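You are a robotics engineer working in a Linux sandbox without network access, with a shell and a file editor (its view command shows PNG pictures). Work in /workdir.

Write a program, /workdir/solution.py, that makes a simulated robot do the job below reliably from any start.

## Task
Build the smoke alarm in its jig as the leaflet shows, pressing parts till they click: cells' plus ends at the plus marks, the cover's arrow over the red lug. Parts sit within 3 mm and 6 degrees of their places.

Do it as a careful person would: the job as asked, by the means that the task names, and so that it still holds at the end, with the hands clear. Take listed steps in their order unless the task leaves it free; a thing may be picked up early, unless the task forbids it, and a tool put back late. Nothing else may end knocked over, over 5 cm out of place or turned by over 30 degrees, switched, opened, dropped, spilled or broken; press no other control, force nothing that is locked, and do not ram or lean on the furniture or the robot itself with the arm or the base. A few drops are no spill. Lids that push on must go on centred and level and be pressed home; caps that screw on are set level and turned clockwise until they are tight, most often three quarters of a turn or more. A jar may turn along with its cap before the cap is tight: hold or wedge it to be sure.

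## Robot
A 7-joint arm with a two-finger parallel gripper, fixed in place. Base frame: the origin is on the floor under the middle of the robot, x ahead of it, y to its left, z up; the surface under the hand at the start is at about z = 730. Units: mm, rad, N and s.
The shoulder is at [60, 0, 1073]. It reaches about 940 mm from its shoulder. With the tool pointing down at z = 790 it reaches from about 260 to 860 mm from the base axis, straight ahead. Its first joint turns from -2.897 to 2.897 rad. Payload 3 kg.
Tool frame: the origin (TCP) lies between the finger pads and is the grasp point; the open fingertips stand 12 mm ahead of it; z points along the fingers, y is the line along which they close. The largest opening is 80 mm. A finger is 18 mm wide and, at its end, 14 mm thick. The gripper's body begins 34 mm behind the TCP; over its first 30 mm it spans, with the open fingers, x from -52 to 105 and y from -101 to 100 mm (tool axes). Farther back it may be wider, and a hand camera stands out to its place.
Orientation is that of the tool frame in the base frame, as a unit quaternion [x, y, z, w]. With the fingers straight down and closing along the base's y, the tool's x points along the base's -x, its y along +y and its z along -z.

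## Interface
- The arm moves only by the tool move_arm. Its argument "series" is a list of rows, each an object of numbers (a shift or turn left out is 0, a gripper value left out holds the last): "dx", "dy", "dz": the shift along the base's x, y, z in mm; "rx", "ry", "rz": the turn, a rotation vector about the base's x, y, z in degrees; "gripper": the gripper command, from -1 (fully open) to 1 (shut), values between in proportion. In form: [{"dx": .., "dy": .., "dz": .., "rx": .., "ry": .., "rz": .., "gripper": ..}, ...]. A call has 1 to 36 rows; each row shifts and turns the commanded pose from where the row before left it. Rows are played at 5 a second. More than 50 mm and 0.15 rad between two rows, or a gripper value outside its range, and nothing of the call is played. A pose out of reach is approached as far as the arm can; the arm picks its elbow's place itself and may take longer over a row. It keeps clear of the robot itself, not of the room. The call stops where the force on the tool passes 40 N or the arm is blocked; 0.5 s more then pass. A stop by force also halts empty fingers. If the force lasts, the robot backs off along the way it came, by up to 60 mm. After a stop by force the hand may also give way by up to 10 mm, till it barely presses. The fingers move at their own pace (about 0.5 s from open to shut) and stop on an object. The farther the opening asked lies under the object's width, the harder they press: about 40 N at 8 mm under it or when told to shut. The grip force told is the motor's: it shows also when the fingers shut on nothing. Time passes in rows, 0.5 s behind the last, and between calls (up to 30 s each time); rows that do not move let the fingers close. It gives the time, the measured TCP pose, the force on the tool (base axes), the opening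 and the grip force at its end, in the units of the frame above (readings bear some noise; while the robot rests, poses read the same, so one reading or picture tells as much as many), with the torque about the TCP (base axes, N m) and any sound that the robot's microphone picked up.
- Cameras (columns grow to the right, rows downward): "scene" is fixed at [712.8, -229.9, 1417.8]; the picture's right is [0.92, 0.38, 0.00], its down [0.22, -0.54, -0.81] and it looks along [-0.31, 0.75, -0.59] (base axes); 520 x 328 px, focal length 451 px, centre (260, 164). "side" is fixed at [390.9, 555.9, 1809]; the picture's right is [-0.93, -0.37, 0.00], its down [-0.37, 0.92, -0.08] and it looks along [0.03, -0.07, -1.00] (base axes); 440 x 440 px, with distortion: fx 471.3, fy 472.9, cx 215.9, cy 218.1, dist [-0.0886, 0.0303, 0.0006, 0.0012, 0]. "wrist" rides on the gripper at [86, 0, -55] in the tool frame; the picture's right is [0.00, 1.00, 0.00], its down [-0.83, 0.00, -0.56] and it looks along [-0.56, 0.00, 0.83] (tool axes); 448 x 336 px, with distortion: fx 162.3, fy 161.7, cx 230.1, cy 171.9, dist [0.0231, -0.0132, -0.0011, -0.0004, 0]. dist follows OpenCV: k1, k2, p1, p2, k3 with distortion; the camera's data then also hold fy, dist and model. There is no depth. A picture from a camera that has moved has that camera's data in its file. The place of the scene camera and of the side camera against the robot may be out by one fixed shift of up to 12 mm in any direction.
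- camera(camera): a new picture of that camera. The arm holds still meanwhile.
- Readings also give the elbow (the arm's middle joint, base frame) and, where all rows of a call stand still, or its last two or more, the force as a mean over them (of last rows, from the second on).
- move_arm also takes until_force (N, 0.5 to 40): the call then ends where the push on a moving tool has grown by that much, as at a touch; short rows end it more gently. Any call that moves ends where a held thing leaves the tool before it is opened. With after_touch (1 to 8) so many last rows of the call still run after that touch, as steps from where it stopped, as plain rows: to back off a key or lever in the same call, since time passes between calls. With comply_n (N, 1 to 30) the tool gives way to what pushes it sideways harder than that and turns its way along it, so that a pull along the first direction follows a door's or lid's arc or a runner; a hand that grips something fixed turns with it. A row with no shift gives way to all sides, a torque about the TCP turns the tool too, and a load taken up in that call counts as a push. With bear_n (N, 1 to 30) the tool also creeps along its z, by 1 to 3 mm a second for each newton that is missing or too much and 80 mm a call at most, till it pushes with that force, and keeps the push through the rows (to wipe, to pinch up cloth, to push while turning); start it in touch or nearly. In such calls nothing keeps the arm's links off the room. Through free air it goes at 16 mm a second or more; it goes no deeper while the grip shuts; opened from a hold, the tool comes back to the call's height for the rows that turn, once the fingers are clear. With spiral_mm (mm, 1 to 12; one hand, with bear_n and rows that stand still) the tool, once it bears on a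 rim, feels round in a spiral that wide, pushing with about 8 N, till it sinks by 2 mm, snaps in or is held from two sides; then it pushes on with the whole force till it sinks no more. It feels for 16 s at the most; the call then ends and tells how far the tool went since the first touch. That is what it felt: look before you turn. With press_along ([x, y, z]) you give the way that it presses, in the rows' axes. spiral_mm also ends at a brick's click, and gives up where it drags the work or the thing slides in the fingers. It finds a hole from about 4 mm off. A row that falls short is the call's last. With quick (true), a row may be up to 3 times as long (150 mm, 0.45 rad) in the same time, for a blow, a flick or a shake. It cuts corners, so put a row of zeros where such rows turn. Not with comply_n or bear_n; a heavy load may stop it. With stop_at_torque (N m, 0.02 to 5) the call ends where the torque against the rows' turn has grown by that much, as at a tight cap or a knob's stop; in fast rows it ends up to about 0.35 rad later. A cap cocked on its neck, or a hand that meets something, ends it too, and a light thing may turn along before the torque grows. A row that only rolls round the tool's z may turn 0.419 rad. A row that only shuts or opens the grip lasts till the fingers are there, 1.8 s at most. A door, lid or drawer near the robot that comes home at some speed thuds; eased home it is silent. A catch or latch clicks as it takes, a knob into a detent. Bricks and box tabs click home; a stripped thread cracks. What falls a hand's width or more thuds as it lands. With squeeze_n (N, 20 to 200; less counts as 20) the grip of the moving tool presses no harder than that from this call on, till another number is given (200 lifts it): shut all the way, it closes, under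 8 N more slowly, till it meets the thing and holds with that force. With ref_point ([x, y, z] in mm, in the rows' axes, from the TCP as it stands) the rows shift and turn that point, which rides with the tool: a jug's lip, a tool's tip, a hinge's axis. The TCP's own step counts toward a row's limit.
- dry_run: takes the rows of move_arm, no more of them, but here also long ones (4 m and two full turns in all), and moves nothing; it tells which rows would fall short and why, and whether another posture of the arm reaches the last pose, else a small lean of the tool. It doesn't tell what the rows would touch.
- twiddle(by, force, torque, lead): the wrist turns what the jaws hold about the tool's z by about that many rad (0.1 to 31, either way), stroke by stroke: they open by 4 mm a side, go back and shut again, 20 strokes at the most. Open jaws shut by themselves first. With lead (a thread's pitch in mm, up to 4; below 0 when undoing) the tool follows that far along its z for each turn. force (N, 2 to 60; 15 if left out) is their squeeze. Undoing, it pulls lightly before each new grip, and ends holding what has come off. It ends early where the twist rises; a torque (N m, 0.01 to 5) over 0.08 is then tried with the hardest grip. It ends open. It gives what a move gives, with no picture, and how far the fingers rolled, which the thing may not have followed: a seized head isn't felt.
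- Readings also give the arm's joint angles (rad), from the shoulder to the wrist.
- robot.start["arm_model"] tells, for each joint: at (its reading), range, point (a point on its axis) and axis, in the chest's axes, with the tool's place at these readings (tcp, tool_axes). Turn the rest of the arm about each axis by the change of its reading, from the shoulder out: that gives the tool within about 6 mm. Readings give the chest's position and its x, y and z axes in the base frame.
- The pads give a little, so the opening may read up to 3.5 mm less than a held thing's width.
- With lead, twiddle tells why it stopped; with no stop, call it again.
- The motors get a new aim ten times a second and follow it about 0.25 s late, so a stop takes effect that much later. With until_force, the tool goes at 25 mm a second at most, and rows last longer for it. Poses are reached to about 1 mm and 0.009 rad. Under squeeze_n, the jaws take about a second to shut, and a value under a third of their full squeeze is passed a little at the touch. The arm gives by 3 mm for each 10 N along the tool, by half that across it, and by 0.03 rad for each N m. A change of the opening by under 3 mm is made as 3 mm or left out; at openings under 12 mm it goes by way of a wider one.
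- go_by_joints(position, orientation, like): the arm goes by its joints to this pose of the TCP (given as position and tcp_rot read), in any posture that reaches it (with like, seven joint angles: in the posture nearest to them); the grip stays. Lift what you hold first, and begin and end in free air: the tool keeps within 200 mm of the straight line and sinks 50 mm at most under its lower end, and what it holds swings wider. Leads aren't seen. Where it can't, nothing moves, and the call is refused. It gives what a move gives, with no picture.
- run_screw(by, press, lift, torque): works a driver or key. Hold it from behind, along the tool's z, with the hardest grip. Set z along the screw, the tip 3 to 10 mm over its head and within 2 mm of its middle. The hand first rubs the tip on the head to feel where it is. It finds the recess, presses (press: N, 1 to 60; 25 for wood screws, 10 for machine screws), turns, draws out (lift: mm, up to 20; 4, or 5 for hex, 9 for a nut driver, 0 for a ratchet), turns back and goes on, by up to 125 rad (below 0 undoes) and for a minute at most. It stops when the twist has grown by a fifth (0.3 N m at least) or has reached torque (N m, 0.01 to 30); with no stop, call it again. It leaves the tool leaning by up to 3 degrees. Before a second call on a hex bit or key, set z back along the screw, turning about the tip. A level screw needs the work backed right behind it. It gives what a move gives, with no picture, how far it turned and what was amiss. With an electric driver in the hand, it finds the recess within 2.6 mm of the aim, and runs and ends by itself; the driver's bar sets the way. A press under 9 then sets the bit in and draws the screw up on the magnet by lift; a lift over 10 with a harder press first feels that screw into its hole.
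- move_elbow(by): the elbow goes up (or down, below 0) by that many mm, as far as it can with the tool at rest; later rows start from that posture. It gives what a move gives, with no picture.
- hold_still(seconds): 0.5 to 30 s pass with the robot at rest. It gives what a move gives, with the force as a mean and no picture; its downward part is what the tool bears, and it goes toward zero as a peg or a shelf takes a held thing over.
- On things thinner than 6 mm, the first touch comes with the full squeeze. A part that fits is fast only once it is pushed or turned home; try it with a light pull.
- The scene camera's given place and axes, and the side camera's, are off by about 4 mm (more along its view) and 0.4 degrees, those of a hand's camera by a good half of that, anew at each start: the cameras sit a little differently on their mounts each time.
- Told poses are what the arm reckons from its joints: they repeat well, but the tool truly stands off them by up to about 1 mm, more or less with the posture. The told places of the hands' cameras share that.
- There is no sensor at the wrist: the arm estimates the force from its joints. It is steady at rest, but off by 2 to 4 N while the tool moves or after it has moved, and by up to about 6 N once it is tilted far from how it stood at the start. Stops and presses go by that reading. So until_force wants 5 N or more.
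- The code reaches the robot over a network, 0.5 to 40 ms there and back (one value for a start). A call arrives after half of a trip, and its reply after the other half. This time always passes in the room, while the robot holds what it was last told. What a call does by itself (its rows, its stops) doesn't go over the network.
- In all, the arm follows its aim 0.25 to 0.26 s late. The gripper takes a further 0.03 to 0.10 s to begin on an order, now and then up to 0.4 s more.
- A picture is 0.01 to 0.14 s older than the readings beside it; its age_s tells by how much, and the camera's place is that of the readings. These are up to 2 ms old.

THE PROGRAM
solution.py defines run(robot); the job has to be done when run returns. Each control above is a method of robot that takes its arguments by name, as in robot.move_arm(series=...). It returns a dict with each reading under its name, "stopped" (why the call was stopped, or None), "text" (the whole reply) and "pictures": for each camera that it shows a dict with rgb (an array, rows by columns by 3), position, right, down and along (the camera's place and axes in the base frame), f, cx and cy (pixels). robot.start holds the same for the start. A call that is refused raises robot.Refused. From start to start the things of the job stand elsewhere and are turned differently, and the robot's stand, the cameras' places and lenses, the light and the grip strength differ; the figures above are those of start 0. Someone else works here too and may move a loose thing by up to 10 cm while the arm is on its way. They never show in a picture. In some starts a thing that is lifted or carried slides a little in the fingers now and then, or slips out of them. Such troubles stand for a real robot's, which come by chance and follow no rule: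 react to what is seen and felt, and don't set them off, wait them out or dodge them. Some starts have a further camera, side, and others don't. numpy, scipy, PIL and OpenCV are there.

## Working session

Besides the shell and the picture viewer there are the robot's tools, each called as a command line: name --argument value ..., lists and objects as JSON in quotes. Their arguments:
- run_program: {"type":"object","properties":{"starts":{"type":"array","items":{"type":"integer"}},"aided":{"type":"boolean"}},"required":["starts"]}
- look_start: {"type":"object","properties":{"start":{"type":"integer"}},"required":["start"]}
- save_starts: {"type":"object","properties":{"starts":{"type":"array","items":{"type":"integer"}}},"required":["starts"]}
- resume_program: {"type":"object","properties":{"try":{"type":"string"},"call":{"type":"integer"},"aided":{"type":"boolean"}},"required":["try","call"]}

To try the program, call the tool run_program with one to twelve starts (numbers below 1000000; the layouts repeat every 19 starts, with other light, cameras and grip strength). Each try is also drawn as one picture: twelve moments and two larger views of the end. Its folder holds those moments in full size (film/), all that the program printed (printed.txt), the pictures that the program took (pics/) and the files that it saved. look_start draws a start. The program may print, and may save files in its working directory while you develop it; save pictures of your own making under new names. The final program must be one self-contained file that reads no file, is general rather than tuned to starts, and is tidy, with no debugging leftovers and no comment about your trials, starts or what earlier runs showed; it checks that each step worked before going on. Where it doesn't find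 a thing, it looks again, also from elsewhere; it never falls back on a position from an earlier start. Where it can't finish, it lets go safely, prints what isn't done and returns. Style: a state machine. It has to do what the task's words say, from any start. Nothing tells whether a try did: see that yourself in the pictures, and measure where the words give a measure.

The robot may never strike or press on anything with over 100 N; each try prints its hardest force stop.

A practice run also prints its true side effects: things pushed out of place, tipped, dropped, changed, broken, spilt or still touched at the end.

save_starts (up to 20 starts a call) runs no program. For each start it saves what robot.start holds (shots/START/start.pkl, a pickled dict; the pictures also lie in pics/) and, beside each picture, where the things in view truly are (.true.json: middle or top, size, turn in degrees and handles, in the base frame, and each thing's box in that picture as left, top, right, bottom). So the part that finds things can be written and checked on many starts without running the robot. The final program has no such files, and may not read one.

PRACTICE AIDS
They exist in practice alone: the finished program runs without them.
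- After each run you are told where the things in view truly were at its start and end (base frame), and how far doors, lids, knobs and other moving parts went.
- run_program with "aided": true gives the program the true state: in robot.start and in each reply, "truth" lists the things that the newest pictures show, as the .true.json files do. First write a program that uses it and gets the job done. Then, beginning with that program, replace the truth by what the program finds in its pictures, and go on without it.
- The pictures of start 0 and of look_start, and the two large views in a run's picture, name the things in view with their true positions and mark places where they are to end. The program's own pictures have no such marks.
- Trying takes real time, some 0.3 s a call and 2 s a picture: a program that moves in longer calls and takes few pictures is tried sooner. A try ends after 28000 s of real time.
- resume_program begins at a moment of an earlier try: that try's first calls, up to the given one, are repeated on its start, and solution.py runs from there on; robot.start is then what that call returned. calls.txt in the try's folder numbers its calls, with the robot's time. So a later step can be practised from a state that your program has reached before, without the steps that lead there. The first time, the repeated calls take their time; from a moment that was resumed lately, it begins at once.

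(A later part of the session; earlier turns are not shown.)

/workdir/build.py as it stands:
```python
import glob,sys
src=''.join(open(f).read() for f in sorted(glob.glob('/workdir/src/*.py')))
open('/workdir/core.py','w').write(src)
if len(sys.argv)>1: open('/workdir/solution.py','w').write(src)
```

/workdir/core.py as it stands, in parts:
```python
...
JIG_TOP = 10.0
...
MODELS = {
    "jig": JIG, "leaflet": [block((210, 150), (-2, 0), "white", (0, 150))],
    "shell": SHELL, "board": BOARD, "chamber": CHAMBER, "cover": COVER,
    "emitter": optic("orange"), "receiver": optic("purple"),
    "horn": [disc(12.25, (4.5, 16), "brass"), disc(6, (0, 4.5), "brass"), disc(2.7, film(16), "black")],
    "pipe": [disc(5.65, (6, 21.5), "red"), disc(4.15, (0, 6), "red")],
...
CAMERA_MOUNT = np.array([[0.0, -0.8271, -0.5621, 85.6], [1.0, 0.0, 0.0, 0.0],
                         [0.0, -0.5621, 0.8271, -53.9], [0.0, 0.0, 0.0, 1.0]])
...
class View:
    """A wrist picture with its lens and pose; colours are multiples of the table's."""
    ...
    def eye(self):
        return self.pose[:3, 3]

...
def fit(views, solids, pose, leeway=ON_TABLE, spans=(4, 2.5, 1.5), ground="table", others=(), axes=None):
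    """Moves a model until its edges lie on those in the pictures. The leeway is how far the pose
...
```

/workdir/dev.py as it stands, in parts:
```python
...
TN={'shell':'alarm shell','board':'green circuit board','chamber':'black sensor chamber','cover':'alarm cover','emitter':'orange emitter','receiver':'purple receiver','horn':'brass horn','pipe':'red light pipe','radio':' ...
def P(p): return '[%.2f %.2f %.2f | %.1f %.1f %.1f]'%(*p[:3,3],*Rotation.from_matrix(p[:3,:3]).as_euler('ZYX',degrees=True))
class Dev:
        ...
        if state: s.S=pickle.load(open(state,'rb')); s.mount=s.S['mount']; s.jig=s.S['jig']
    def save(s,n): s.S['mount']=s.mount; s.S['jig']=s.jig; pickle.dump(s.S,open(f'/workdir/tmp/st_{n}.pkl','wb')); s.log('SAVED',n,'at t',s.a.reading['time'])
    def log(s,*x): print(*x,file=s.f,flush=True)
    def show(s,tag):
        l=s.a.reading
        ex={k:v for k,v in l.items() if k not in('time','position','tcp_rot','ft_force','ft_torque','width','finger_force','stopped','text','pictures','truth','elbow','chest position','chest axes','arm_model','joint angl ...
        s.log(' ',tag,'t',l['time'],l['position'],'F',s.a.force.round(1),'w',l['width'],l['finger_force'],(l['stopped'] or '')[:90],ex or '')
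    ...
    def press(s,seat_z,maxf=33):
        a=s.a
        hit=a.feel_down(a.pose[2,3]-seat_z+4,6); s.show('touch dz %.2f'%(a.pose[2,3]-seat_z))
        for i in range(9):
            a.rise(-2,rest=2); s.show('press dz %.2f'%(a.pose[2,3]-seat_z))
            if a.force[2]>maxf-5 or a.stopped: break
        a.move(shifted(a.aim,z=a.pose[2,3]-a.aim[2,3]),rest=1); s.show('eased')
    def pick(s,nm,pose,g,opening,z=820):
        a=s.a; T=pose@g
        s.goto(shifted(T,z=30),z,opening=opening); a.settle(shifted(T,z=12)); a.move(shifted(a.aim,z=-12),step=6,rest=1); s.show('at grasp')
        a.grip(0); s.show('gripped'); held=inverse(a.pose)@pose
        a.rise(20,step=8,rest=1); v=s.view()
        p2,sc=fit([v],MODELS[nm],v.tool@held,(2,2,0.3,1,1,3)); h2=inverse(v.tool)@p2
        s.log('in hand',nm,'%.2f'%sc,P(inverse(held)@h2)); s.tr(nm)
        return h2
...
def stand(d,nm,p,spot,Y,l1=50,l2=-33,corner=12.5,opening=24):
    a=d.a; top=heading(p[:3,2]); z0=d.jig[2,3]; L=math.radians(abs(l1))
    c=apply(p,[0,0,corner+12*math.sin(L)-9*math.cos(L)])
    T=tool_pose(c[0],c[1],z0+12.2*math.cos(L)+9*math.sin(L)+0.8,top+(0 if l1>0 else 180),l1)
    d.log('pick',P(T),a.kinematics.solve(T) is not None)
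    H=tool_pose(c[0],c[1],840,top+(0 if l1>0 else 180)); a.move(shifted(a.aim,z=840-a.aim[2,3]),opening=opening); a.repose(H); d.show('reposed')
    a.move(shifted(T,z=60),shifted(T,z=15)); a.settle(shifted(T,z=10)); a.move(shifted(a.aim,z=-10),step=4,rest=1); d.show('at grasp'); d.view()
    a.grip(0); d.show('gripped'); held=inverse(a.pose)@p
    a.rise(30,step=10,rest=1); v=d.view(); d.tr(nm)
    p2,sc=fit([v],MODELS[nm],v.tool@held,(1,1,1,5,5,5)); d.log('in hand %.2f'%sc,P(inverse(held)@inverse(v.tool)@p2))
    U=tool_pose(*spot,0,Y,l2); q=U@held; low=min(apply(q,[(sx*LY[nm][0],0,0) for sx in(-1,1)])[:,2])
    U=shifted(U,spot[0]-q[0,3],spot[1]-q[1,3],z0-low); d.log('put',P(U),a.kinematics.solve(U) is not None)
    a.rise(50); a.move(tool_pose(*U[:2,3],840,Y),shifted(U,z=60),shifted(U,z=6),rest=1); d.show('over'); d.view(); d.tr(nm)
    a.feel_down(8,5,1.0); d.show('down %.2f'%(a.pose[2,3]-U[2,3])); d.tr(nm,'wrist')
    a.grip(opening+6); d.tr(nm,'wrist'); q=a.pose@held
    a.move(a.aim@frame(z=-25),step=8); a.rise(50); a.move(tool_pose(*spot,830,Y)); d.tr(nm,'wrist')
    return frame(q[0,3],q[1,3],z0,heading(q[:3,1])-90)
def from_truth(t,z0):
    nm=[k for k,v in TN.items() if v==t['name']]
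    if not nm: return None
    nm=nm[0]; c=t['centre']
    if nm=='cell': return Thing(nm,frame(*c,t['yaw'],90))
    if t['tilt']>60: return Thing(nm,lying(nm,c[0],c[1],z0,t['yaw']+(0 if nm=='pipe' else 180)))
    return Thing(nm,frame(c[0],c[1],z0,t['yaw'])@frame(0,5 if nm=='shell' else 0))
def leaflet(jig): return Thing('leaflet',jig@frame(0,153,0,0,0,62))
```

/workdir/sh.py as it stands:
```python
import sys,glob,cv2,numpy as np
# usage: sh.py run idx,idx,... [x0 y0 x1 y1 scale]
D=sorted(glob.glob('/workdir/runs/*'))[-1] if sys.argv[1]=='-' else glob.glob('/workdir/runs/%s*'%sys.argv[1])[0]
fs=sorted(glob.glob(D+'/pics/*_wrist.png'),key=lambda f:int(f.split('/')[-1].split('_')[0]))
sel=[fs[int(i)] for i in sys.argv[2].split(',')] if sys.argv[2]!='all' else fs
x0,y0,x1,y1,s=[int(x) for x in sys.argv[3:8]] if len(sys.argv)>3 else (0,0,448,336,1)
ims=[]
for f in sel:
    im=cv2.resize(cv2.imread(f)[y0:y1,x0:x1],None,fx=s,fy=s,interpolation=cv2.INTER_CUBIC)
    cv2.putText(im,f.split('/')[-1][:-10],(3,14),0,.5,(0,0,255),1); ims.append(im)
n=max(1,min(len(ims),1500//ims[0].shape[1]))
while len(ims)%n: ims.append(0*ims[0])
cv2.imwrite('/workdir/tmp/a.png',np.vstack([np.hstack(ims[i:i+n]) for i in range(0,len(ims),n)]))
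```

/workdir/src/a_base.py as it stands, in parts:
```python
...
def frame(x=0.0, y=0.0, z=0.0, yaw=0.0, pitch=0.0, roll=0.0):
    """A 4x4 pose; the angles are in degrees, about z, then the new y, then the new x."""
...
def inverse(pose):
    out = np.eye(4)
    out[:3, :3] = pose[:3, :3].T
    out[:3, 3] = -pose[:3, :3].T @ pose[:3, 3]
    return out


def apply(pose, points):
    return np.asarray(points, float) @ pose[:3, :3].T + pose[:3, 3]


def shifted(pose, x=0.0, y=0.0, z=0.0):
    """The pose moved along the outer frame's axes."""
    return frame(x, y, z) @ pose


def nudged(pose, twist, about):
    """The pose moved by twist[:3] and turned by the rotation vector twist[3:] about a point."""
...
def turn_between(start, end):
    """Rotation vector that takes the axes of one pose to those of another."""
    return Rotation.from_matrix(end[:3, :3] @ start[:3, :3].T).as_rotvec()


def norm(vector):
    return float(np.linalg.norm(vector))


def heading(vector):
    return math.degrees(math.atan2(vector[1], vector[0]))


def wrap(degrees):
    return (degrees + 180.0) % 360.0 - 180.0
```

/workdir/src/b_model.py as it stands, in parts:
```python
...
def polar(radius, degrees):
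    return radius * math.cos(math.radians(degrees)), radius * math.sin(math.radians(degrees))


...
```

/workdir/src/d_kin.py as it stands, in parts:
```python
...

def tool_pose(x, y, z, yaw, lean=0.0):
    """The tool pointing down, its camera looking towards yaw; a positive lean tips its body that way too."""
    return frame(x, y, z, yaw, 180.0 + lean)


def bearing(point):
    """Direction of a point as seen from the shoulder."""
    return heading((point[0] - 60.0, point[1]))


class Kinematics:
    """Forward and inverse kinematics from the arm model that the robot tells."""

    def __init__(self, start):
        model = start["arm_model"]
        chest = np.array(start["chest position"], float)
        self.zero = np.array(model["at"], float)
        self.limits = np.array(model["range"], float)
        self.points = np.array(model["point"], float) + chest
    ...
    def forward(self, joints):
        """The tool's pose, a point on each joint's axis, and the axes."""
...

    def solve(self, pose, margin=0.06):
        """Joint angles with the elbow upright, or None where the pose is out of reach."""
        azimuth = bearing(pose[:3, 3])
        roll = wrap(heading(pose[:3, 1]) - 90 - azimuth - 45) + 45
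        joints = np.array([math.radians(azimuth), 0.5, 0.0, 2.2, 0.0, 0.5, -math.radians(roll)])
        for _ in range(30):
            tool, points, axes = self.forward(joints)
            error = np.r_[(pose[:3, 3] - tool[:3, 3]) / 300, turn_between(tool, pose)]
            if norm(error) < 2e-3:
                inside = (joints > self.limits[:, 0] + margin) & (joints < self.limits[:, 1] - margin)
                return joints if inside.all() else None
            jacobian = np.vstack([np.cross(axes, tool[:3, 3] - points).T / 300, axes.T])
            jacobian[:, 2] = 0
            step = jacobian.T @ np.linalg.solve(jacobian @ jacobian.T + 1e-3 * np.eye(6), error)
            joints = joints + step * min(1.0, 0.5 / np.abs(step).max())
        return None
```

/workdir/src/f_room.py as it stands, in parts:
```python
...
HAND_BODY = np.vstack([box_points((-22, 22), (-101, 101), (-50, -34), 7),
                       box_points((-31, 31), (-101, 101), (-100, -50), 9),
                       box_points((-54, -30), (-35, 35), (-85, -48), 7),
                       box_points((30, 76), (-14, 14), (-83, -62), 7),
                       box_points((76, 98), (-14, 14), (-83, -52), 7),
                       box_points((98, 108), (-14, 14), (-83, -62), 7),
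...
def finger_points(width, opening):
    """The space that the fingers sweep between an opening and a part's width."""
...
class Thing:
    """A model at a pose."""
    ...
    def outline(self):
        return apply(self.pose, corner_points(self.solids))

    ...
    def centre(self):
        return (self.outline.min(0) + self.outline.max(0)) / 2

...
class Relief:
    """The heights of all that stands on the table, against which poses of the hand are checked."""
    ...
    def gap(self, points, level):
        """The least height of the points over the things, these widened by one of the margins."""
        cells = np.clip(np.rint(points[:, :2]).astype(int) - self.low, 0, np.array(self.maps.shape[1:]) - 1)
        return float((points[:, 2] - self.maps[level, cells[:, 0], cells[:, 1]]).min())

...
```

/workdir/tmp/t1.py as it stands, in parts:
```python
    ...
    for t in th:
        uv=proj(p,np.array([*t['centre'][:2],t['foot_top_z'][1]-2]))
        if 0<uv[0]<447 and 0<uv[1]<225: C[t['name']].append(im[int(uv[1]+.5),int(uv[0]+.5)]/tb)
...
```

```bash
cd /workdir
python3 - <<'E'
s=open('/workdir/src/d_kin.py').read()
i=s.index('    def solve(')
s=s[:i]+'''    def solve(self, pose, elbow=0.0, margin=0.06):
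        """Joint angles with the elbow swung out by the given angle, or None where the pose is out of reach."""
        azimuth = math.radians(bearing(pose[:3, 3]))
        joints = np.array([azimuth - elbow, 0.5, elbow, 2.2, 0.0, 0.5, -math.radians(wrist_turn(pose))])
        for _ in range(25):
            tool, points, axes = self.forward(joints)
            error = np.r_[(pose[:3, 3] - tool[:3, 3]) / 300, turn_between(tool, pose)]
            if norm(error) < 2e-3:
                inside = (joints > self.limits[:, 0] + margin) & (joints < self.limits[:, 1] - margin)
                return joints if inside.all() else None
            jacobian = np.vstack([np.cross(axes, tool[:3, 3] - points).T / 300, axes.T])
            jacobian[:, 2] = 0
            step = jacobian.T @ np.linalg.solve(jacobian @ jacobian.T + 1e-3 * np.eye(6), error)
            joints = joints + step * min(1.0, 0.5 / np.abs(step).max())
        return None

    def reaches(self, pose):
        """Close to its base, the arm brings an upright tool in further by swinging the elbow out."""
        radius = norm(pose[:2, 3])
        if pose[2, 2] < -0.9 and 320 < radius < NEAR_BASE:
            pose = shifted(pose, *(pose[:2, 3] * (NEAR_BASE / radius - 1)))
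        return self.solve(pose) is not None
'''
s=s.replace('''class Kinematics:''','''def wrist_turn(pose):
    """The tool's yaw against the arm's bearing, counted within the range of the last joint."""
    return wrap(heading(pose[:3, 1]) - 90 - bearing(pose[:3, 3]) - 45) + 45


class Kinematics:''').replace('''def tool_pose(''','''NEAR_BASE = 400.0


def tool_pose(''')
s=s.replace("def solve(self, pose, elbow=0.0, margin=0.06):","def solve(self, pose, margin=0.06):").replace("with the elbow swung out by the given angle","with the elbow upright").replace("[azimuth - elbow, 0.5, elbow, 2.2,","[azimuth, 0.5, 0.0, 2.2,")
open('/workdir/src/d_kin.py','w').write(s)
E
cat > src/e_arm.py <<'E'

# ---------------------------------------------------------------- moving the arm

FINGERTIP = 12.2
STIFFNESS = 2.9
ROW_KEYS = ("dx", "dy", "dz", "rx", "ry", "rz")


def stance(pose):
    """The tool's place, its yaw counted within the wrist's range, and what is left of its attitude."""
    yaw = bearing(pose[:3, 3]) + wrist_turn(pose)
    rest = tool_pose(0, 0, 0, yaw)[:3, :3].T @ pose[:3, :3]
    return np.r_[pose[:3, 3], yaw, np.degrees(Rotation.from_matrix(rest).as_rotvec())]


def from_stance(values):
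    pose = tool_pose(*values[:4])
    pose[:3, :3] = pose[:3, :3] @ cv2.Rodrigues(np.radians(values[4:]))[0]
    return pose


def between(start, end, step=35.0, turn=7.5):
    """Poses from just after the start up to the end. They bend round the robot's base,
    and the wrist turns the way that its joint allows."""
    a, b = stance(start), stance(end)
    count = max(1, math.ceil(norm(b[:3] - a[:3]) / step), math.ceil(norm(b[3:] - a[3:]) / turn))
    nearest = min(NEAR_BASE, norm(a[:2]), norm(b[:2]))
    poses = []
    for k in range(count):
        values = a + (b - a) * (k + 1) / count
        values[:2] *= max(1.0, nearest / norm(values[:2]))
        poses.append(from_stance(values))
    return poses


def through(poses, step=35.0, turn=7.5):
    """The way from the first pose through all the others."""
    return [pose for a, b in zip(poses, poses[1:]) if not np.allclose(a, b, atol=1e-3) for pose in between(a, b, step, turn)]


class Arm:
    """Keeps track of the commanded pose and turns poses into rows."""

    def __init__(self, robot):
        self.robot = robot
        self.kinematics = Kinematics(robot.start)
        self.clicks = 0
        self.take(robot.start)
        self.aim = self.pose

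    def take(self, reading):
        self.reading = reading
        self.pose = frame(*reading["position"])
        self.pose[:3, :3] = Rotation.from_quat(reading["tcp_rot"]).as_matrix()
        self.force = np.array(reading.get("mean force", reading["ft_force"]), float)
        self.width = float(reading["width"])
        self.joints = np.array(reading["joint angles"], float)
        self.stopped = reading["stopped"] or next((key for key in reading if key.startswith("out of reach")), None)
        self.clicks += any(word in str(reading.get("heard")) for word in ("snap", "click"))

    def rows(self, poses):
        return [dict(zip(ROW_KEYS, map(float, np.r_[b[:3, 3] - a[:3, 3], np.degrees(turn_between(a, b))])))
                for a, b in zip([self.aim] + poses, poses)]

    def can_follow(self, *poses):
        path = through([self.aim, *poses], 80.0, 30.0)
        return not path or "would fall short" not in self.robot.dry_run(series=self.rows(path[:36]))

    def play(self, poses, opening=None, rest=0, **options):
        """Goes through the poses, one a row; returns whether all rows were played."""
        rows = self.rows(poses + (poses[-1:] or [self.aim]) * max(rest, not poses))
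        if opening is not None:
            rows[0]["gripper"] = float(np.clip(1 - opening / 40, -1, 1))
        for first in range(0, len(rows), 36):
            self.take(self.robot.move_arm(series=rows[first:first + 36], **options))
            if self.stopped:
                self.aim = self.pose
                return False
        self.aim = poses[-1] if poses else self.aim
        return True

    def move(self, *poses, step=35.0, **options):
        return self.play(through([self.aim, *poses], step), **options)

    def rise(self, height, **options):
        return self.move(shifted(self.aim, z=height), **options)

    def grip(self, opening, **options):
        self.play([], opening, **options)
        self.play([])

    def settle(self, pose, tolerance=0.25, tries=5):
        """Goes to a pose and works off what friction leaves of the way."""
        self.move(pose, rest=1)
        for _ in range(tries):
            error = np.r_[pose[:3, 3] - self.pose[:3, 3], turn_between(self.pose, pose)]
            if self.stopped or norm(error[:2]) < tolerance and norm(error[3:]) < 0.012:
                break
            self.move(nudged(self.aim, 0.6 * error, self.aim[:3, 3]), rest=1)
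        return not self.stopped

    def feel_down(self, depth, force=6.0, step=3.0):
        """Lowers the tool until it touches something; returns whether it did."""
        return not self.move(shifted(self.aim, z=-depth), step=step, until_force=force)

    def repose(self, pose):
        """Goes to a pose in free air by the joints, ending with the elbow upright."""
        joints = self.kinematics.solve(pose)
        self.take(self.robot.go_by_joints(position=pose[:3, 3].tolist(), like=joints.tolist(),
                                          orientation=Rotation.from_matrix(pose[:3, :3]).as_quat().tolist()))
        self.aim = self.pose if self.stopped else pose
E
cat > src/g_grips.py <<'E'

# ---------------------------------------------------------------- ways to hold the parts

@dataclass
class Grip:
    """The tool's pose in a part's frame, the part's width there, and the opening to come and go with."""
    tool: np.ndarray
    width: float
    opening: float


def from_above(width, tips, yaws=range(0, 360, 15), at=(0.0, 0.0), slack=9.0):
    return [Grip(tool_pose(*at, tips + FINGERTIP, yaw), width, width + slack) for yaw in yaws]


CELL_FLAT = frame(pitch=90)

GRIPS = {
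    "shell": [grip for a in (32, 148, 212, 328) for grip in from_above(3.0, 7.0, (a - 90, a + 90), polar(68.1, a))],
    "board": from_above(12.6, 8.0, at=(46.1, 19.1)),
    "chamber": from_above(39.3, 2.0),
    "emitter": from_above(11.6, 8.0, (0, 180)),
    "receiver": from_above(11.6, 8.0, (0, 180)),
    "pipe": from_above(11.3, 8.0),
    "radio": from_above(12.6, 7.5, (90, 270)),
    "horn": from_above(24.5, 7.0),
    "screen": from_above(44.6, 13.0),
    "lid": from_above(44.6, 5.0),
    "cell": [replace(grip, tool=inverse(CELL_FLAT) @ grip.tool)
             for x in (0, -7, 7) for grip in from_above(13.7, -2.5, (0, 180), (x, 0), 7.0)],
    "cover": from_above(53.2, 29.0, [yaw for yaw in range(0, 360, 15) if abs(wrap(2 * (yaw - 62))) > 70]),
    "cap": from_above(15.0, 17.5),
    "button": from_above(16.2, 6.8),
}
E
python3 build.py
```

```text
(no output)
```

```bash
cd /workdir && cat >> src/g_grips.py <<'E'

ROUND = ("pipe", "horn", "screen", "lid", "cap", "button")
TWO_WAY = ("emitter", "receiver", "radio")
BOX_SIDE_LEAN, CAMERA_SIDE_LEAN = 50.0, -33.0


def level_cell(pose):
    """The same cell, spun about its axis so that its x points down."""
    axis = pose[:3, 2]
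    return frame(*pose[:3, 3], heading(axis), math.degrees(math.acos(np.clip(axis[2], -1, 1))))


def right_way_up(thing):
    return abs(thing.pose[2, 2]) < 0.6 if thing.kind == "cell" else thing.pose[2, 2] > 0.85


def extent(thing, yaw):
    """The least and the greatest coordinates of a thing in level axes turned by yaw."""
    points = apply(frame(yaw=-yaw), thing.outline)
    return points.min(0), points.max(0)


def side_headings(thing):
    """Directions along which a thing that is not upright can be turned a quarter: its top, if that lies level."""
    if abs(thing.pose[2, 2]) < 0.7:
        return [heading(thing.pose[:3, 2])]
    return [heading(thing.pose[:3, 0]) + turn for turn in range(0, 360, 90 if thing.kind in TWO_WAY else 30)]


def turning_grips(thing, table):
    """Leaning grips on a lying thing, each with the opposite lean that brings its top up."""
    for top in side_headings(thing):
        low, high = extent(thing, top)
        middle = (low + high) / 2
        for lean, other in ((BOX_SIDE_LEAN, CAMERA_SIDE_LEAN), (CAMERA_SIDE_LEAN, BOX_SIDE_LEAN)):
            place = apply(frame(yaw=top), (max(low[0] + 16.2, middle[0]), middle[1], max(table + 15.8, middle[2] + 1)))
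            tool = tool_pose(*place, top if lean > 0 else top + 180, lean)
            yield Grip(inverse(thing.pose) @ tool, high[1] - low[1], high[1] - low[1] + 9), other


def shifting_grips(thing, table):
    """Upright grips by which a thing can be moved as it lies."""
    if right_way_up(thing):
        yield from GRIPS[thing.kind]
    if right_way_up(thing) and thing.kind != "cell":
        return
    for turn in (0, 180, 90, 270):
        yaw = side_headings(thing)[0] + turn
        low, high = extent(thing, yaw)
        width, middle = high[1] - low[1], (low + high) / 2
        for along in (0, -6, 6) if width < 68 else ():
            place = apply(frame(yaw=yaw), (middle[0] + along, middle[1], max(table + 1, middle[2] - 5) + FINGERTIP))
            yield Grip(inverse(thing.pose) @ tool_pose(*place, yaw), width, width + 8)


def resting(kind, pose, table):
    """The thing as it comes to lie on the table: on the face that is nearest to being down."""
    up = pose[2, :3]
    if kind not in TWO_WAY and abs(up[2]) < 0.7:
        flat = np.array([up[0], up[1], 0.0]) / norm(up[:2])
    else:
        flat = np.where(np.abs(up) == np.abs(up).max(), np.sign(up), 0.0)
    thing = Thing(kind, pose)
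    thing = Thing(kind, nudged(pose, np.r_[0, 0, 0, np.cross(pose[:3, :3] @ flat, (0, 0, 1))], thing.centre))
    return Thing(kind, shifted(thing.pose, z=table - thing.outline[:, 2].min()))
E
cat > src/i_bench.py <<'E'

# ---------------------------------------------------------------- the workplace

class Setback(Exception):
    """Something did not go as planned; the step can be tried again."""


class Bench:
    """Knows what lies where, and moves the hand among it."""

    def __init__(self, robot):
        self.robot = robot
        self.arm = Arm(robot)
        self.mount = CAMERA_MOUNT
        self.things = {}
        self.clutter = []
        self.bare = np.zeros((0, 2))

    @property
    def jig(self):
        return self.things["jig"].pose

    @property
    def table(self):
        return self.jig[2, 3]

    def relief(self, without=None):
        return Relief([thing.patch for name, thing in self.things.items() if name != without] + self.clutter, self.table)

    def neighbours(self, point, without=None, radius=130):
        return [(thing.solids, thing.pose) for name, thing in self.things.items()
                if name not in (without, "leaflet") and norm(thing.centre - point) < radius]

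    def picture(self):
        return View(self.robot.camera(camera="wrist")["pictures"]["wrist"], self.arm.width, self.mount)

    def reaches(self, tool):
        return self.arm.kinematics.reaches(tool) and self.arm.kinematics.reaches(shifted(tool, z=35))

    def route(self, goal, opening, load):
        """Waypoints up, across and down to the goal: as low as the things on the way allow,
        and round the leaflet if need be."""
        start, relief = self.arm.aim, self.relief()
        hanging = np.vstack([finger_points(0, round(max(opening or 0, self.arm.width)))[::3], load])
        lowest = max(start[2, 3], goal[2, 3])
        for height in lowest + np.arange(0, 200, 10):
            ends = [shifted(pose, z=height - pose[2, 3]) for pose in (start, goal)]
            upright = [tool_pose(*stance(pose)[:4]) for pose in ends]
            for retreat in (0, 50, 110):
                aside = [shifted(pose, *(-retreat * self.jig[:3, 1])) for pose in upright]
                if retreat and min(norm(pose[:2, 3]) for pose in aside) < NEAR_BASE - 20:
                    aside = [a if norm(a[:2, 3]) > NEAR_BASE - 20 else b for a, b in zip(aside, upright)]
                way = [ends[0], upright[0], *aside, upright[1], ends[1]]
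                if all(relief.passes(apply(pose, HAND_BODY), apply(pose, hanging)) for pose in through(way, 12, 6)):
                    return way + [goal]
        raise Setback("no free way for the hand")

    def travel(self, goal, opening=None, load=np.zeros((0, 3))):
        way = self.route(goal, opening, load)
        if opening is not None and abs(opening - self.arm.width) > 2 and way[0][2, 3] > self.arm.aim[2, 3] + 1:
            self.go(way[0])
        self.go(*way, opening=opening, rest=1)

    def go(self, *poses, **options):
        if not self.arm.move(*poses, **options):
            raise Setback(f"the arm stopped: {self.arm.stopped}")

    def untwist(self):
        """Brings the elbow upright again, high over the front of the jig."""
        perch = apply(self.jig, (0, -40, 160))
        perch[:2] *= max(1.0, 480 / norm(perch[:2]))
        pose = tool_pose(*perch, bearing(perch) + 45)
        self.travel(pose)
        self.arm.repose(pose)

    def viewpoint(self, point, yaw, height, relief):
        """A pose with the camera nearly over a point, as low as there is room for; None if there is none."""
        for beyond in (45, 10, 80):
            for extra in (0, 15, 35):
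                tool = tool_pose(*(point[:2] + polar(beyond, yaw)), self.table + height + extra, yaw)
                if (norm(tool[:2, 3]) > NEAR_BASE - 15 and relief.passes(apply(tool, HAND_BODY), apply(tool, finger_points(0, 40)))
                        and self.arm.kinematics.reaches(tool)):
                    return tool
        return None

    def look_at(self, point, height, count=2):
        """Close pictures of a point from directions well apart."""
        relief, views, taken = self.relief(), [], []
        now = wrist_turn(self.arm.aim)
        for turn in sorted(range(-90, 181, 15), key=lambda turn: abs(turn - now)):
            if len(views) < count and all(abs(turn - other) >= 75 for other in taken):
                tool = self.viewpoint(point, bearing(point) + turn, height, relief)
                if tool is not None:
                    self.travel(tool, 40)
                    views.append(self.picture())
                    taken.append(turn)
        return views

    def spots(self, near, radius, relief):
        """Bare places on the table with that much room around them, the nearest first."""
        ring = np.array([(*polar(r, a), self.table + 1) for r in np.arange(radius, 0, -15) for a in range(0, 360, 15)])
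        order = np.argsort(np.linalg.norm(self.bare - near[:2], axis=1))
        return (spot for spot in self.bare[order]
                if NEAR_BASE < norm(spot) < 760 and relief.gap(ring + (*spot, 0), -1) > 0)
E
cat >> src/f_room.py <<'E'

    def passes(self, body, hanging):
        """Whether the hand's body and what hangs below it are well clear, as for travelling."""
        return (min(body[:, 2].min(), hanging[:, 2].min()) > self.table + 10
                and self.gap(body, -1) > 8 and self.gap(hanging, -2) > 6)
E
cat > src/k_job.py <<'E'

# ---------------------------------------------------------------- the job

@dataclass
class Step:
    """A part, what it sits on, and its seat there."""
    name: str
    kind: str
    base: str
    seat: np.ndarray
    clicks: bool = True


STEPS_OF_LEAFLET = [
    Step("shell", "shell", "jig", frame(z=JIG_TOP), False),
    Step("board", "board", "shell", frame(z=8), False),
    Step("chamber", "chamber", "board", frame(z=1.7)),
    Step("emitter", "emitter", "chamber", frame(-8, 0, 3)),
    Step("receiver", "receiver", "chamber", frame(8, 0, 3)),
    Step("pipe", "pipe", "board", frame(-40.2, -20.5, 1.7)),
    Step("radio", "radio", "board", frame(44.85, -11, 1.7)),
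    Step("horn", "horn", "board", frame(-43.1, 4, 1.7)),
    Step("screen", "screen", "board", frame(z=1.7)),
    Step("lid", "lid", "screen", frame(z=22.2)),
    Step("first cell", "cell", "shell", frame(0, 47, 10) @ CELL_FLAT),
    Step("second cell", "cell", "shell", frame(0, -47, 10) @ CELL_FLAT),
    Step("cover", "cover", "shell", frame(z=3)),
    Step("cap", "cap", "cover", frame(z=28)),
    Step("button", "button", "cover", frame(40, -21, 27.2)),
]


@dataclass
class Plan:
    """How to take a part; with a lean it is set down on the table, without it goes to its seat."""
    name: str
    grip: Grip
    lean: float = None


def strain(tool):
    return abs(wrist_turn(tool) - 45)


class Planner:
    """Chooses grips and places for which the hand has room and the arm has reach."""

    def __init__(self, bench, step, name):
        self.bench, self.step, self.name = bench, step, name
        self.relief = bench.relief(without=name)

    def seatings(self, held, grip):
        """The tool's poses that put a held part on its seat, the roomiest first, each with its room."""
        kind = self.step.kind
        seat = self.bench.things[self.step.base].pose @ self.step.seat
        turns = range(0, 360, 15) if kind in ROUND else (0, 180) if kind in TWO_WAY else (0,)
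        tools = [seat @ frame(yaw=turn) @ inverse(held) for turn in turns]
        drop = CELL_DROP if kind == "cell" else 0.0
        rated = [(self.relief.room(shifted(tool, z=drop), grip.width, grip.width + RELEASE), tool) for tool in tools]
        return sorted([pair for pair in rated if pair[0]], key=lambda pair: (-min(pair[0], 7), strain(pair[1])))

    def seating(self, held, grip):
        return next((pair for pair in self.seatings(held, grip) if self.bench.reaches(pair[1])), (0, None))

    def takings(self, thing, grips):
        """The grips that can be had on a thing, the roomiest first, each with its room."""
        rated = [(self.relief.room(thing.pose @ grip.tool, grip.width, grip.opening), grip) for grip in grips]
        rated.sort(key=lambda pair: (-min(pair[0], 7), strain(thing.pose @ pair[1].tool)))
        return ((room, grip) for room, grip in rated if room and self.bench.reaches(thing.pose @ grip.tool))

    def direct(self, thing):
        best, most = None, 0
        for room, grip in self.takings(thing, GRIPS[thing.kind]):
            if min(room, 4) <= most:
                break
            room = min(room, self.seating(inverse(grip.tool), grip)[0], 4)
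            if room > most:
                best, most = Plan(self.name, grip), room
        return best

    def turning(self, thing):
        options = list(turning_grips(thing, self.bench.table))
        for room, grip in self.takings(thing, [grip for grip, _ in options]):
            if room >= 2:
                return Plan(self.name, grip, next(lean for other, lean in options if other is grip))
        return None

    def onward(self, thing):
        """A plan that brings the part nearer to its seat from where it lies, if there is one."""
        return self.direct(thing) if right_way_up(thing) else self.turning(thing)

    def shifting(self, thing):
        for _, grip in self.takings(thing, list(shifting_grips(thing, self.bench.table))):
            return Plan(self.name, grip, 0.0)
        return None

    def parking(self, kind, held, plan, near):
        """The tool's pose that sets a held part down on a free place from which the work can go on."""
        table = self.bench.table
        shape = Thing(kind, tool_pose(0, 0, 0, 0, plan.lean) @ held)
        foot = np.r_[shape.centre[:2], shape.outline[:, 2].min()]
        radius = np.linalg.norm(shape.outline[:, :2] - foot[:2], axis=1).max()
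        for spot in self.bench.spots(near, max(radius + 5, 30), self.relief):
            for turn in sorted(range(-90, 196, 15), key=lambda turn: abs(turn - (110 if plan.lean < 0 else 45))):
                move = frame(*spot, table, bearing(spot) + turn) @ frame(*-foot)
                tool = move @ tool_pose(0, 0, 0, 0, plan.lean)
                if self.relief.room(tool, plan.grip.width, plan.grip.opening) < 7 or not self.bench.reaches(tool):
                    continue
                if self.name != self.step.name or self.onward(resting(kind, tool @ held, table)):
                    return tool
        raise Setback("no free place on the table")


RELEASE = 6.0
CELL_DROP = 8.2
E
cat > dev2.py <<'E'
from dev import *
class D(Bench):
    def __init__(s,robot,state):
        super().__init__(robot); s.f=open('log.txt','w'); s.a=s.arm; s.r=robot
        S=pickle.load(open(f'/workdir/tmp/st_{state}.pkl','rb')); s.mount=S['mount']; jig=S['jig']; z0=jig[2,3]
        if 'things' in S: s.things={k:Thing(*v) for k,v in S['things'].items()}
        else:
            for t in S['truth']:
                x=from_truth(t,z0)
                if x: s.things[x.kind if x.kind!='cell' else 'second cell' if 'first cell' in s.things else 'first cell']=x
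            s.things.update(jig=Thing('jig',jig),leaflet=leaflet(jig),**{k:Thing(k,S[k]) for k in('shell','board','chamber')})
        s.bare=apply(jig,[(x,y,0) for x in range(-320,321,20) for y in range(-160,121,20)])[:,:2]
        s.clutter=[(lambda t:t.patch)(Thing('board',jig@frame(x,y,-6))) for x,y in((-230,-80),(-250,-170))]
    log=Dev.log; show=Dev.show
    def save(s,n): pickle.dump(dict(mount=s.mount,jig=s.jig,things={k:(t.kind,t.pose) for k,t in s.things.items()}),open(f'/workdir/tmp/st_{n}.pkl','wb')); s.log('SAVED',n,'at t',s.a.reading['time'])
    def picture(s):
        r=s.r.camera(camera='wrist'); s.truth=r.get('truth',[]); return View(r['pictures']['wrist'],s.a.width,s.mount)
    def tr(s,kind,cam=None):
        T=s.r.camera(camera=cam).get('truth',[]) if cam else s.truth
        x=[(t['centre'],t['yaw'],t['tilt'],t['foot_top_z']) for t in T if t['name']==TN[kind]]; s.log('  truth',kind,x); return [t for t in T if t['name']==TN[kind]]
    def locate(s,name):
        t=s.things[name]
        if abs(s.a.joints[2])>0.9: s.untwist(); s.show('untwisted')
        V=s.look_at(t.centre,t.outline[:,2].max()-s.table+30); T=s.tr(t.kind)
        T=min(T,key=lambda u:norm(np.array(u['centre'])-t.centre))
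        if norm(np.array(T['centre'][:2])-t.centre[:2])>8: s.log('MOVED'); s.things[name]=from_truth(T,s.table); return s.locate(name)
        lee=(4,4,3,3,3,15) if t.kind=='cell' else (4,4,.3,0,0,15)
        p,sc=fit(V,t.solids,t.pose,lee,others=s.neighbours(t.centre,name))
        if t.kind=='cell': p=level_cell(p)
        s.things[name]=Thing(t.kind,p); s.log('located',name,P(p),'%.2f'%sc)
    def pick(s,plan):
        a=s.a; t=s.things[plan.name]; g=plan.grip; T=t.pose@g.tool
        up=max(12,t.outline[:,2].max()+8-apply(T,finger_points(g.width,g.opening))[:,2].min())
        s.travel(shifted(T,z=up),g.opening); a.settle(shifted(T,z=up)); v=s.picture()
        p,sc=fit([v],t.solids,t.pose,(1,1,0,0,0,2),spans=(2.5,1.5),others=s.neighbours(t.centre,plan.name)); s.log('  pregrasp %.2f'%sc,(p-t.pose)[:3,3].round(2),'up',round(up,1),P(T))
        if sc<0.4: s.log('LOW'); s.tr(t.kind); p=t.pose
        a.move(shifted(a.aim,*(p@g.tool-T)[:3,3])); a.feel_down(up,8,5); s.show('at grasp')
        a.grip(0); s.show('gripped'); held=inverse(a.pose)@p; del s.things[plan.name]
        a.rise(15,step=8,rest=1); v=s.picture(); s.tr(t.kind)
        return s.inhand(v,t.kind,held)
    def inhand(s,v,kind,held):
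        p2,sc=fit([v],MODELS[kind],v.tool@held,(1,1,0.3,1,1,2),spans=(2.5,1.5),others=s.neighbours(v.tool[:3,3])); h2=inverse(v.tool)@p2
        s.log('  in hand %.2f'%sc,P(h2@inverse(held)),'held',P(h2)); return h2
    def park(s,pl,plan,kind,held):
        a=s.a; T=pl.parking(kind,held,plan,a.pose[:3,3]); s.log('  park',P(T),'wrist',wrist_turn(T))
        s.travel(shifted(T,z=12),load=Thing(kind,held).outline); s.picture(); s.tr(kind)
        a.move(shifted(T,z=3),step=5); a.feel_down(5,5,1); s.show('down %.2f'%(a.pose[2,3]-T[2,3]))
        s.things[plan.name]=resting(kind,a.pose@held,s.table); a.grip(plan.grip.opening); s.picture(); s.tr(kind); a.rise(25,step=8)
    def press(s,z,maxf):
        a=s.a; c=a.clicks
        for i in range(10):
            a.rise(-1.7,rest=2); s.show('press dz %.2f'%(a.pose[2,3]-z))
            if a.force[2]>maxf-5 or a.stopped or a.clicks>c: break
        a.move(shifted(a.aim,z=a.pose[2,3]-a.aim[2,3]),rest=1); s.show('eased dz %.2f'%(a.pose[2,3]-z))
        return a.clicks>c
    def refit(s,V,name,lee=(1.5,1.5,0,0,0,2),extra=()):
        t=s.things[name]; p,sc=fit(V,t.solids,t.pose,lee,spans=(2.5,1.5),others=s.neighbours(t.centre,name)+list(extra)); s.log('  refit',name,'%.2f'%sc,P(inverse(t.pose)@p),'in jig',P(inverse(s.jig)@p))
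        if sc>0.4: s.things[name]=Thing(t.kind,p)
    def insert(s,pl,plan,held):
        a=s.a; st=pl.step; kind=st.kind; room,T=pl.seating(held,plan.grip); s.log('  seat room',room,'yaw in jig',wrap(heading(T[:3,1])-90-heading(s.jig[:3,0])))
        load=Thing(kind,held).outline; entry=max(0,-pl.relief.gap(apply(T,load),2))
        s.travel(shifted(T,z=entry+12),load=load); v=s.picture(); h2=s.inhand(v,kind,held); held=h2
        if st.base!='screen': s.refit([v],st.base,extra=[(MODELS[kind],v.tool@held)])
        T=min((t for _,t in pl.seatings(held,plan.grip)),key=lambda t:norm(turn_between(t,T)))
        a.settle(shifted(T,z=entry+3)); s.show('entry %.1f'%entry); c=a.clicks
        a.feel_down(entry+6,6,2); s.show('touch dz %.2f'%(a.pose[2,3]-T[2,3]))
        if kind!='cell' and a.clicks==c: s.press(T[2,3],22)
        s.log('  part at',P(inverse(s.things[st.base].pose)@a.pose@held))
        a.grip(plan.grip.width+RELEASE); s.show('opened'); a.rise(25,step=10)
        seat=T@held; s.things[st.name]=Thing(kind,seat)
        if a.clicks==c:
            top=s.things[st.name].outline[:,2].max(); op=34 if kind=='screen' else 0
            U=tool_pose(*seat[:2,3],top+FINGERTIP,heading(T[:3,1])-90)
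            a.grip(op); a.move(shifted(U,z=12)); a.feel_down(18,6,2); s.show('poke dz %.2f'%(a.pose[2,3]-U[2,3])); s.press(U[2,3],38); a.rise(25)
        V=s.look_at(s.things[st.name].centre,s.things[st.name].outline[:,2].max()-s.table+25); s.tr(kind); s.refit(V,st.name,(1.5,1.5,1.5,1,1,3))
        if kind=='screen': s.things[st.name]=Thing(kind,seat)
    def do(s,name):
        st=[x for x in STEPS_OF_LEAFLET if x.name==name][0]; s.log('=====',name)
        for i in range(4):
            s.locate(name); t=s.things[name]; pl=Planner(s,st,name); plan=pl.onward(t) or pl.shifting(t); s.log('  plan lean',plan.lean)
            held=s.pick(plan)
            if plan.lean is None: s.insert(pl,plan,held); s.save(name.replace(' ','')); return
            s.park(pl,plan,t.kind,held)
E
python3 build.py; cat > solution.py <<'E'
import sys; sys.path.insert(0,'/workdir')
from dev2 import *
def run(robot):
    d=D(robot,'chamber')
    for n in('emitter','receiver'): d.do(n)
E
```

```text
(no output)
```

resume_program --try "009_start6" --call 142 --aided true

```text
start 6: the program ran to its end; ended at 357 s after 151 calls; force stops 0; side effects: none; picture: runs/012_start6/film.png
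truly, at the start (base frame, mm): alarm shell middle [590.0, 278.0, 738.0], turned -85.0 degrees; green circuit board middle [446.0, 120.0, 739.0], turned 12.0 degrees; insect screen middle [646.0, 130.0, 743.0], turned -18.0 degrees; black sensor chamber middle [399.0, 199.0, 735.0], turned 179.0 degrees; orange emitter middle [434.0, 20.0, 734.0], turned 110.0 degrees; purple receiver middle [356.0, -153.0, 734.0], turned -97.0 degrees; brass horn middle [343.0, 122.0, 738.0], turned -16.0 degrees; blue radio module middle [655.0, -54.0, 736.0], turned 13.0 degrees; red light pipe middle [463.0, -90.0, 736.0], turned -108.0 degrees; grey chamber lid middle [373.0, -21.0, 736.0], turned 65.0 degrees; purple cell middle [371.0, 336.0, 737.0], turned 80.0 degrees; purple cell middle [445.0, 250.0, 740.0], turned -89.0 degrees; alarm cover middle [539.0, -232.0, 752.0], turned 33.0 degrees; teal test button middle [504.0, -105.0, 736.0], turned -160.0 degrees; yellow dust cap middle [376.0, -330.0, 744.0], turned -172.0 degrees; leaflet middle [789.0, 10.0, 863.0], turned -90.0 degrees
truly, at the end (base frame, mm): alarm shell middle [535.0, 11.0, 748.0], turned -90.0 degrees; green circuit board middle [540.0, 12.0, 757.0], turned -90.0 degrees; insect screen middle [646.0, 130.0, 743.0], turned -18.0 degrees; black sensor chamber middle [540.0, 12.0, 755.0], turned -89.0 degrees; orange emitter middle [540.0, 20.0, 761.0], turned 90.0 degrees; purple receiver middle [541.0, 4.0, 761.0], turned -90.0 degrees; brass horn middle [343.0, 122.0, 738.0], turned -16.0 degrees; blue radio module middle [655.0, -54.0, 736.0], turned 13.0 degrees; red light pipe middle [463.0, -90.0, 736.0], turned -108.0 degrees; grey chamber lid middle [373.0, -21.0, 736.0], turned 65.0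 degrees; purple cell middle [371.0, 336.0, 737.0], turned 80.0 degrees; purple cell middle [445.0, 250.0, 740.0], turned -89.0 degrees; alarm cover middle [539.0, -232.0, 752.0], turned 33.0 degrees; teal test button middle [504.0, -105.0, 736.0], turned -160.0 degrees; yellow dust cap middle [376.0, -330.0, 744.0], turned -172.0 degrees; leaflet middle [789.0, 10.0, 863.0], turned -90.0 degrees
/workdir/dev2.py:80: UserWarning: Gimbal lock detected. Setting third angle to zero since it is not possible to uniquely determine all angles.
  s.locate(name); t=s.things[name]; pl=Planner(s,st,name); plan=pl.onward(t) or pl.shifting(t); s.log('  plan lean',plan.lean)
```

```bash
cd /workdir && D=$(ls -d runs/* | tail -1); cut -c1-170 $D/log.txt
```

```text
===== emitter
  truth emitter [([434.0, 20.0, 734.0], 110.0, 90, [730.0, 738.0])]
located emitter [430.32 29.08 734.18 | -69.5 90.0 0.0] 0.94
  plan lean 0.0
  pregrasp 0.84 [0.72 0.17 0.  ] up 14.9 [427.95 18.31 743.40 | -159.5 0.0 180.0]
  at grasp t 195.8 [428.3, 19.1, 743.2] F [-0.9 -1.4  3.7] w 26.8 0.2  
  gripped t 197.5 [428.5, 18.5, 743.2] F [-1.1 -1.3  3. ] w 18.0 30.8  
  truth emitter [([433.0, 20.0, 749.0], 112.0, 90, [745.0, 753.0])]
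  in hand 0.70 [0.40 -0.02 0.04 | -0.0 -0.1 0.0] held [-5.77 9.18 9.02 | 160.7 -89.7 -71.0]
  park [394.50 48.63 743.22 | -156.5 0.0 -180.0] wrist 15.244222969625241
  truth emitter [([400.0, 52.0, 746.0], 127.0, 90, [742.0, 750.0])]
  down 0.28 t 202.7 [394.8, 49.6, 743.5] F [-0.7  0.7  1.7] w 18.0 32.0 stopped in row 5: the force on the tool changed by as much as was asked; the commanded pos 
  truth emitter [([400.0, 52.0, 734.0], 113.0, 90, [730.0, 738.0])]
  truth emitter [([400.0, 52.0, 734.0], 113.0, 90, [730.0, 738.0])]
located emitter [396.21 61.14 734.01 | 174.9 90.0 -118.4] 0.95
  plan lean 50.0
  pregrasp 0.91 [-0.07  0.68  0.  ] up 15.1 [402.61 46.25 746.00 | -66.8 33.0 180.0]
  at grasp t 223.8 [402.8, 47.3, 745.8] F [-2.  -2.3  3.1] w 21.0 0.0  
  gripped t 225.4 [402.8, 47.3, 745.8] F [-2.  -2.3  3.2] w 11.2 31.2  
  truth emitter [([400.0, 51.0, 749.0], -18.0, 90, [745.0, 753.0])]
  in hand 0.53 [-0.54 -0.43 0.05 | -0.1 0.4 -0.0] held [-7.38 -0.09 18.69 | -0.0 -56.6 -179.5]
  park [401.04 61.46 748.35 | -96.5 -50.0 180.0] wrist 73.30078393667782
  truth emitter [([399.0, 50.0, 753.0], 84.0, 7, [743.0, 763.0])]
  down -1.75 t 233.4 [400.8, 60.8, 746.6] F [-0.8 -2.2  3.5] w 11.2 31.4  
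  truth emitter [([399.0, 51.0, 739.0], 84.0, 0, [730.0, 749.0])]
  truth emitter [([399.0, 51.0, 739.0], 84.0, 0, [730.0, 749.0])]
located emitter [399.22 51.26 730.21 | -95.0 0.0 0.0] 0.91
  plan lean None
  pregrasp 0.96 [0.32 0.64 0.  ] up 18.5 [399.22 51.25 750.41 | -95.0 0.0 -180.0]
  at grasp t 253.1 [399.2, 51.4, 750.8] F [ 0.5 -0.8  1.4] w 20.2 0.0  
  gripped t 254.7 [399.2, 51.3, 750.8] F [ 0.4 -0.8  1.4] w 11.2 30.8  
  truth emitter [([399.0, 51.0, 755.0], 84.0, 0, [745.0, 764.0])]
  in hand 0.94 [0.46 0.14 0.11 | 0.2 -0.5 -0.0] held [-0.25 -0.17 20.70 | 0.3 -0.2 -179.9]
  seat room 11 yaw in jig -178.99883895574612
  in hand 0.80 [0.08 -0.05 0.01 | -0.0 -0.0 0.0] held [-0.18 -0.22 20.71 | 0.3 -0.3 -179.9]
  refit chamber 0.81 [-0.32 0.20 -0.00 | -0.0 0.0 0.0] in jig [-1.31 -0.10 20.17 | 0.7 0.2 -0.3]
  entry 6.3 t 261.9 [539.6, 20.0, 783.5] F [-0.2 -1.5  0.3] w 11.2 30.9  
  touch dz -0.12 t 264.0 [540.0, 20.0, 774.0] F [0.  0.4 2.2] w 11.2 30.7 stopped in row 7: the force on the tool changed by as much as was asked; the commanded pos 
  press dz -0.22 t 265.1 [540.2, 20.0, 773.9] F [-1.   0.5  6.6] w 11.2 30.6  
  press dz -0.32 t 266.2 [540.5, 20.1, 773.8] F [-1.9  0.4  9.1] w 11.2 30.7  
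  press dz -1.22 t 267.3 [540.2, 19.9, 772.9] F [-1.7  0.5 13.1] w 11.2 31.2  {'heard': 'snap'}
  eased dz -1.12 t 268.2 [540.3, 19.8, 773.0] F [-0.1  0.2  2.6] w 11.2 30.5  
  part at [-7.79 0.63 1.89 | -0.0 0.1 -0.2]
  opened t 269.9 [540.3, 19.8, 773.0] F [-0.1  0.3  1.9] w 17.2 0.1  
  truth emitter [([540.0, 19.0, 761.0], 90.0, 0, [752.0, 771.0])]
  refit emitter 0.85 [0.90 0.29 0.42 | -1.4 -0.3 0.2] in jig [-8.40 0.12 23.61 | -0.7 -0.1 -0.1]
SAVED emitter at t 275.3
===== receiver
  truth receiver [([356.0, -153.0, 734.0], -97.0, 90, [730.0, 738.0])]
located receiver [355.01 -161.18 734.10 | 82.5 90.0 0.0] 0.89
  plan lean -33.0
  pregrasp 0.91 [-0.14  0.77  0.  ] up 14.8 [357.14 -145.12 746.00 | -97.5 -50.0 -180.0]
  at grasp t 295.0 [356.9, -143.4, 746.0] F [ 0.7 -1.9  1.2] w 20.2 0.1  
  gripped t 296.6 [357.2, -144.1, 746.0] F [-0.2 -0.4  1.4] w 11.0 31.0  
  truth receiver [([356.0, -153.0, 749.0], 168.0, 90, [745.0, 753.0])]
  in hand 0.87 [0.90 -0.41 1.00 | -0.1 -0.1 0.0] held [2.29 -0.24 21.28 | -179.9 -39.7 179.8]
  park [377.80 -159.67 749.77 | -100.0 33.0 -180.0] wrist 106.68322669487864
  truth receiver [([381.0, -147.0, 751.0], -100.0, 7, [741.0, 761.0])]
  down 0.53 t 304.1 [378.9, -158.4, 750.3] F [-1.  -0.7  0.7] w 11.0 30.8 stopped in row 5: the force on the tool changed by as much as was asked; the commanded pos 
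  truth receiver [([380.0, -149.0, 739.0], -100.0, 0, [730.0, 749.0])]
  untwisted t 315.0 [500.1, 11.4, 890.6] F [ 0.2 -0.2  2.1] w 21.1 0.0  
  truth receiver [([380.0, -149.0, 739.0], -100.0, 0, [730.0, 749.0])]
located receiver [380.21 -148.21 730.14 | 83.2 0.0 0.0] 0.83
  plan lean None
  pregrasp 0.89 [ 0.16 -0.01  0.  ] up 18.5 [380.21 -148.20 750.34 | -96.8 -0.0 180.0]
  at grasp t 332.5 [380.8, -148.5, 750.0] F [ 0.9 -1.7  1.4] w 21.1 0.0  
  gripped t 334.1 [380.3, -148.7, 750.0] F [ 0.7 -0.4  1.1] w 11.2 31.2  
  truth receiver [([380.0, -149.0, 755.0], -99.0, 0, [746.0, 765.0])]
  in hand 0.79 [0.13 0.04 0.08 | 0.1 -0.4 -0.0] held [-0.45 -0.00 19.93 | -179.7 0.3 179.9]
  seat room 2 yaw in jig -178.98675152884994
  in hand 0.80 [0.33 -0.05 0.01 | 0.2 0.1 -0.1] held [-0.10 -0.03 19.95 | -179.5 0.2 180.0]
  refit chamber 0.79 [-0.05 0.41 0.00 | 0.1 -0.0 -0.0] in jig [-1.37 0.31 20.17 | 0.8 0.2 -0.3]
  entry 6.3 t 343.6 [540.8, 3.7, 782.1] F [-1.1  0.6  0.6] w 11.2 31.7  
  touch dz 0.01 t 345.6 [540.7, 4.0, 773.3] F [-0.7  0.3  2. ] w 11.2 30.7 stopped in row 7: the force on the tool changed by as much as was asked; the commanded pos 
  press dz -0.19 t 346.8 [541.0, 4.0, 773.1] F [-1.6  0.1  6.5] w 11.2 31.0  
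  press dz -0.19 t 347.9 [541.0, 3.8, 773.1] F [-0.8  0.7  8.7] w 11.2 30.5  
  press dz -0.69 t 349.0 [541.7, 4.0, 772.6] F [-2.8 -0.6 13.1] w 11.2 30.7  {'heard': 'snap'}
  eased dz -0.59 t 349.9 [541.1, 4.0, 772.7] F [ 0.3 -1.   3.7] w 11.2 31.5  
  part at [8.15 0.74 2.41 | 180.0 -0.1 -0.1]
  opened t 351.6 [539.9, 3.6, 772.8] F [-0.4  0.2  0.6] w 17.2 0.0  
  truth receiver [([541.0, 4.0, 761.0], -90.0, 0, [752.0, 771.0])]
  refit receiver 0.68 [0.69 0.16 -0.82 | 0.5 0.1 -0.1] in jig [5.95 0.27 22.32 | -178.7 -0.1 0.2]
SAVED receiver at t 357.0
```

```bash
cd /workdir
python3 sh.py - all 170 50 290 240 2; tail -1 runs/012_start6/calls.txt
```

```text
293 357.0 s camera
```

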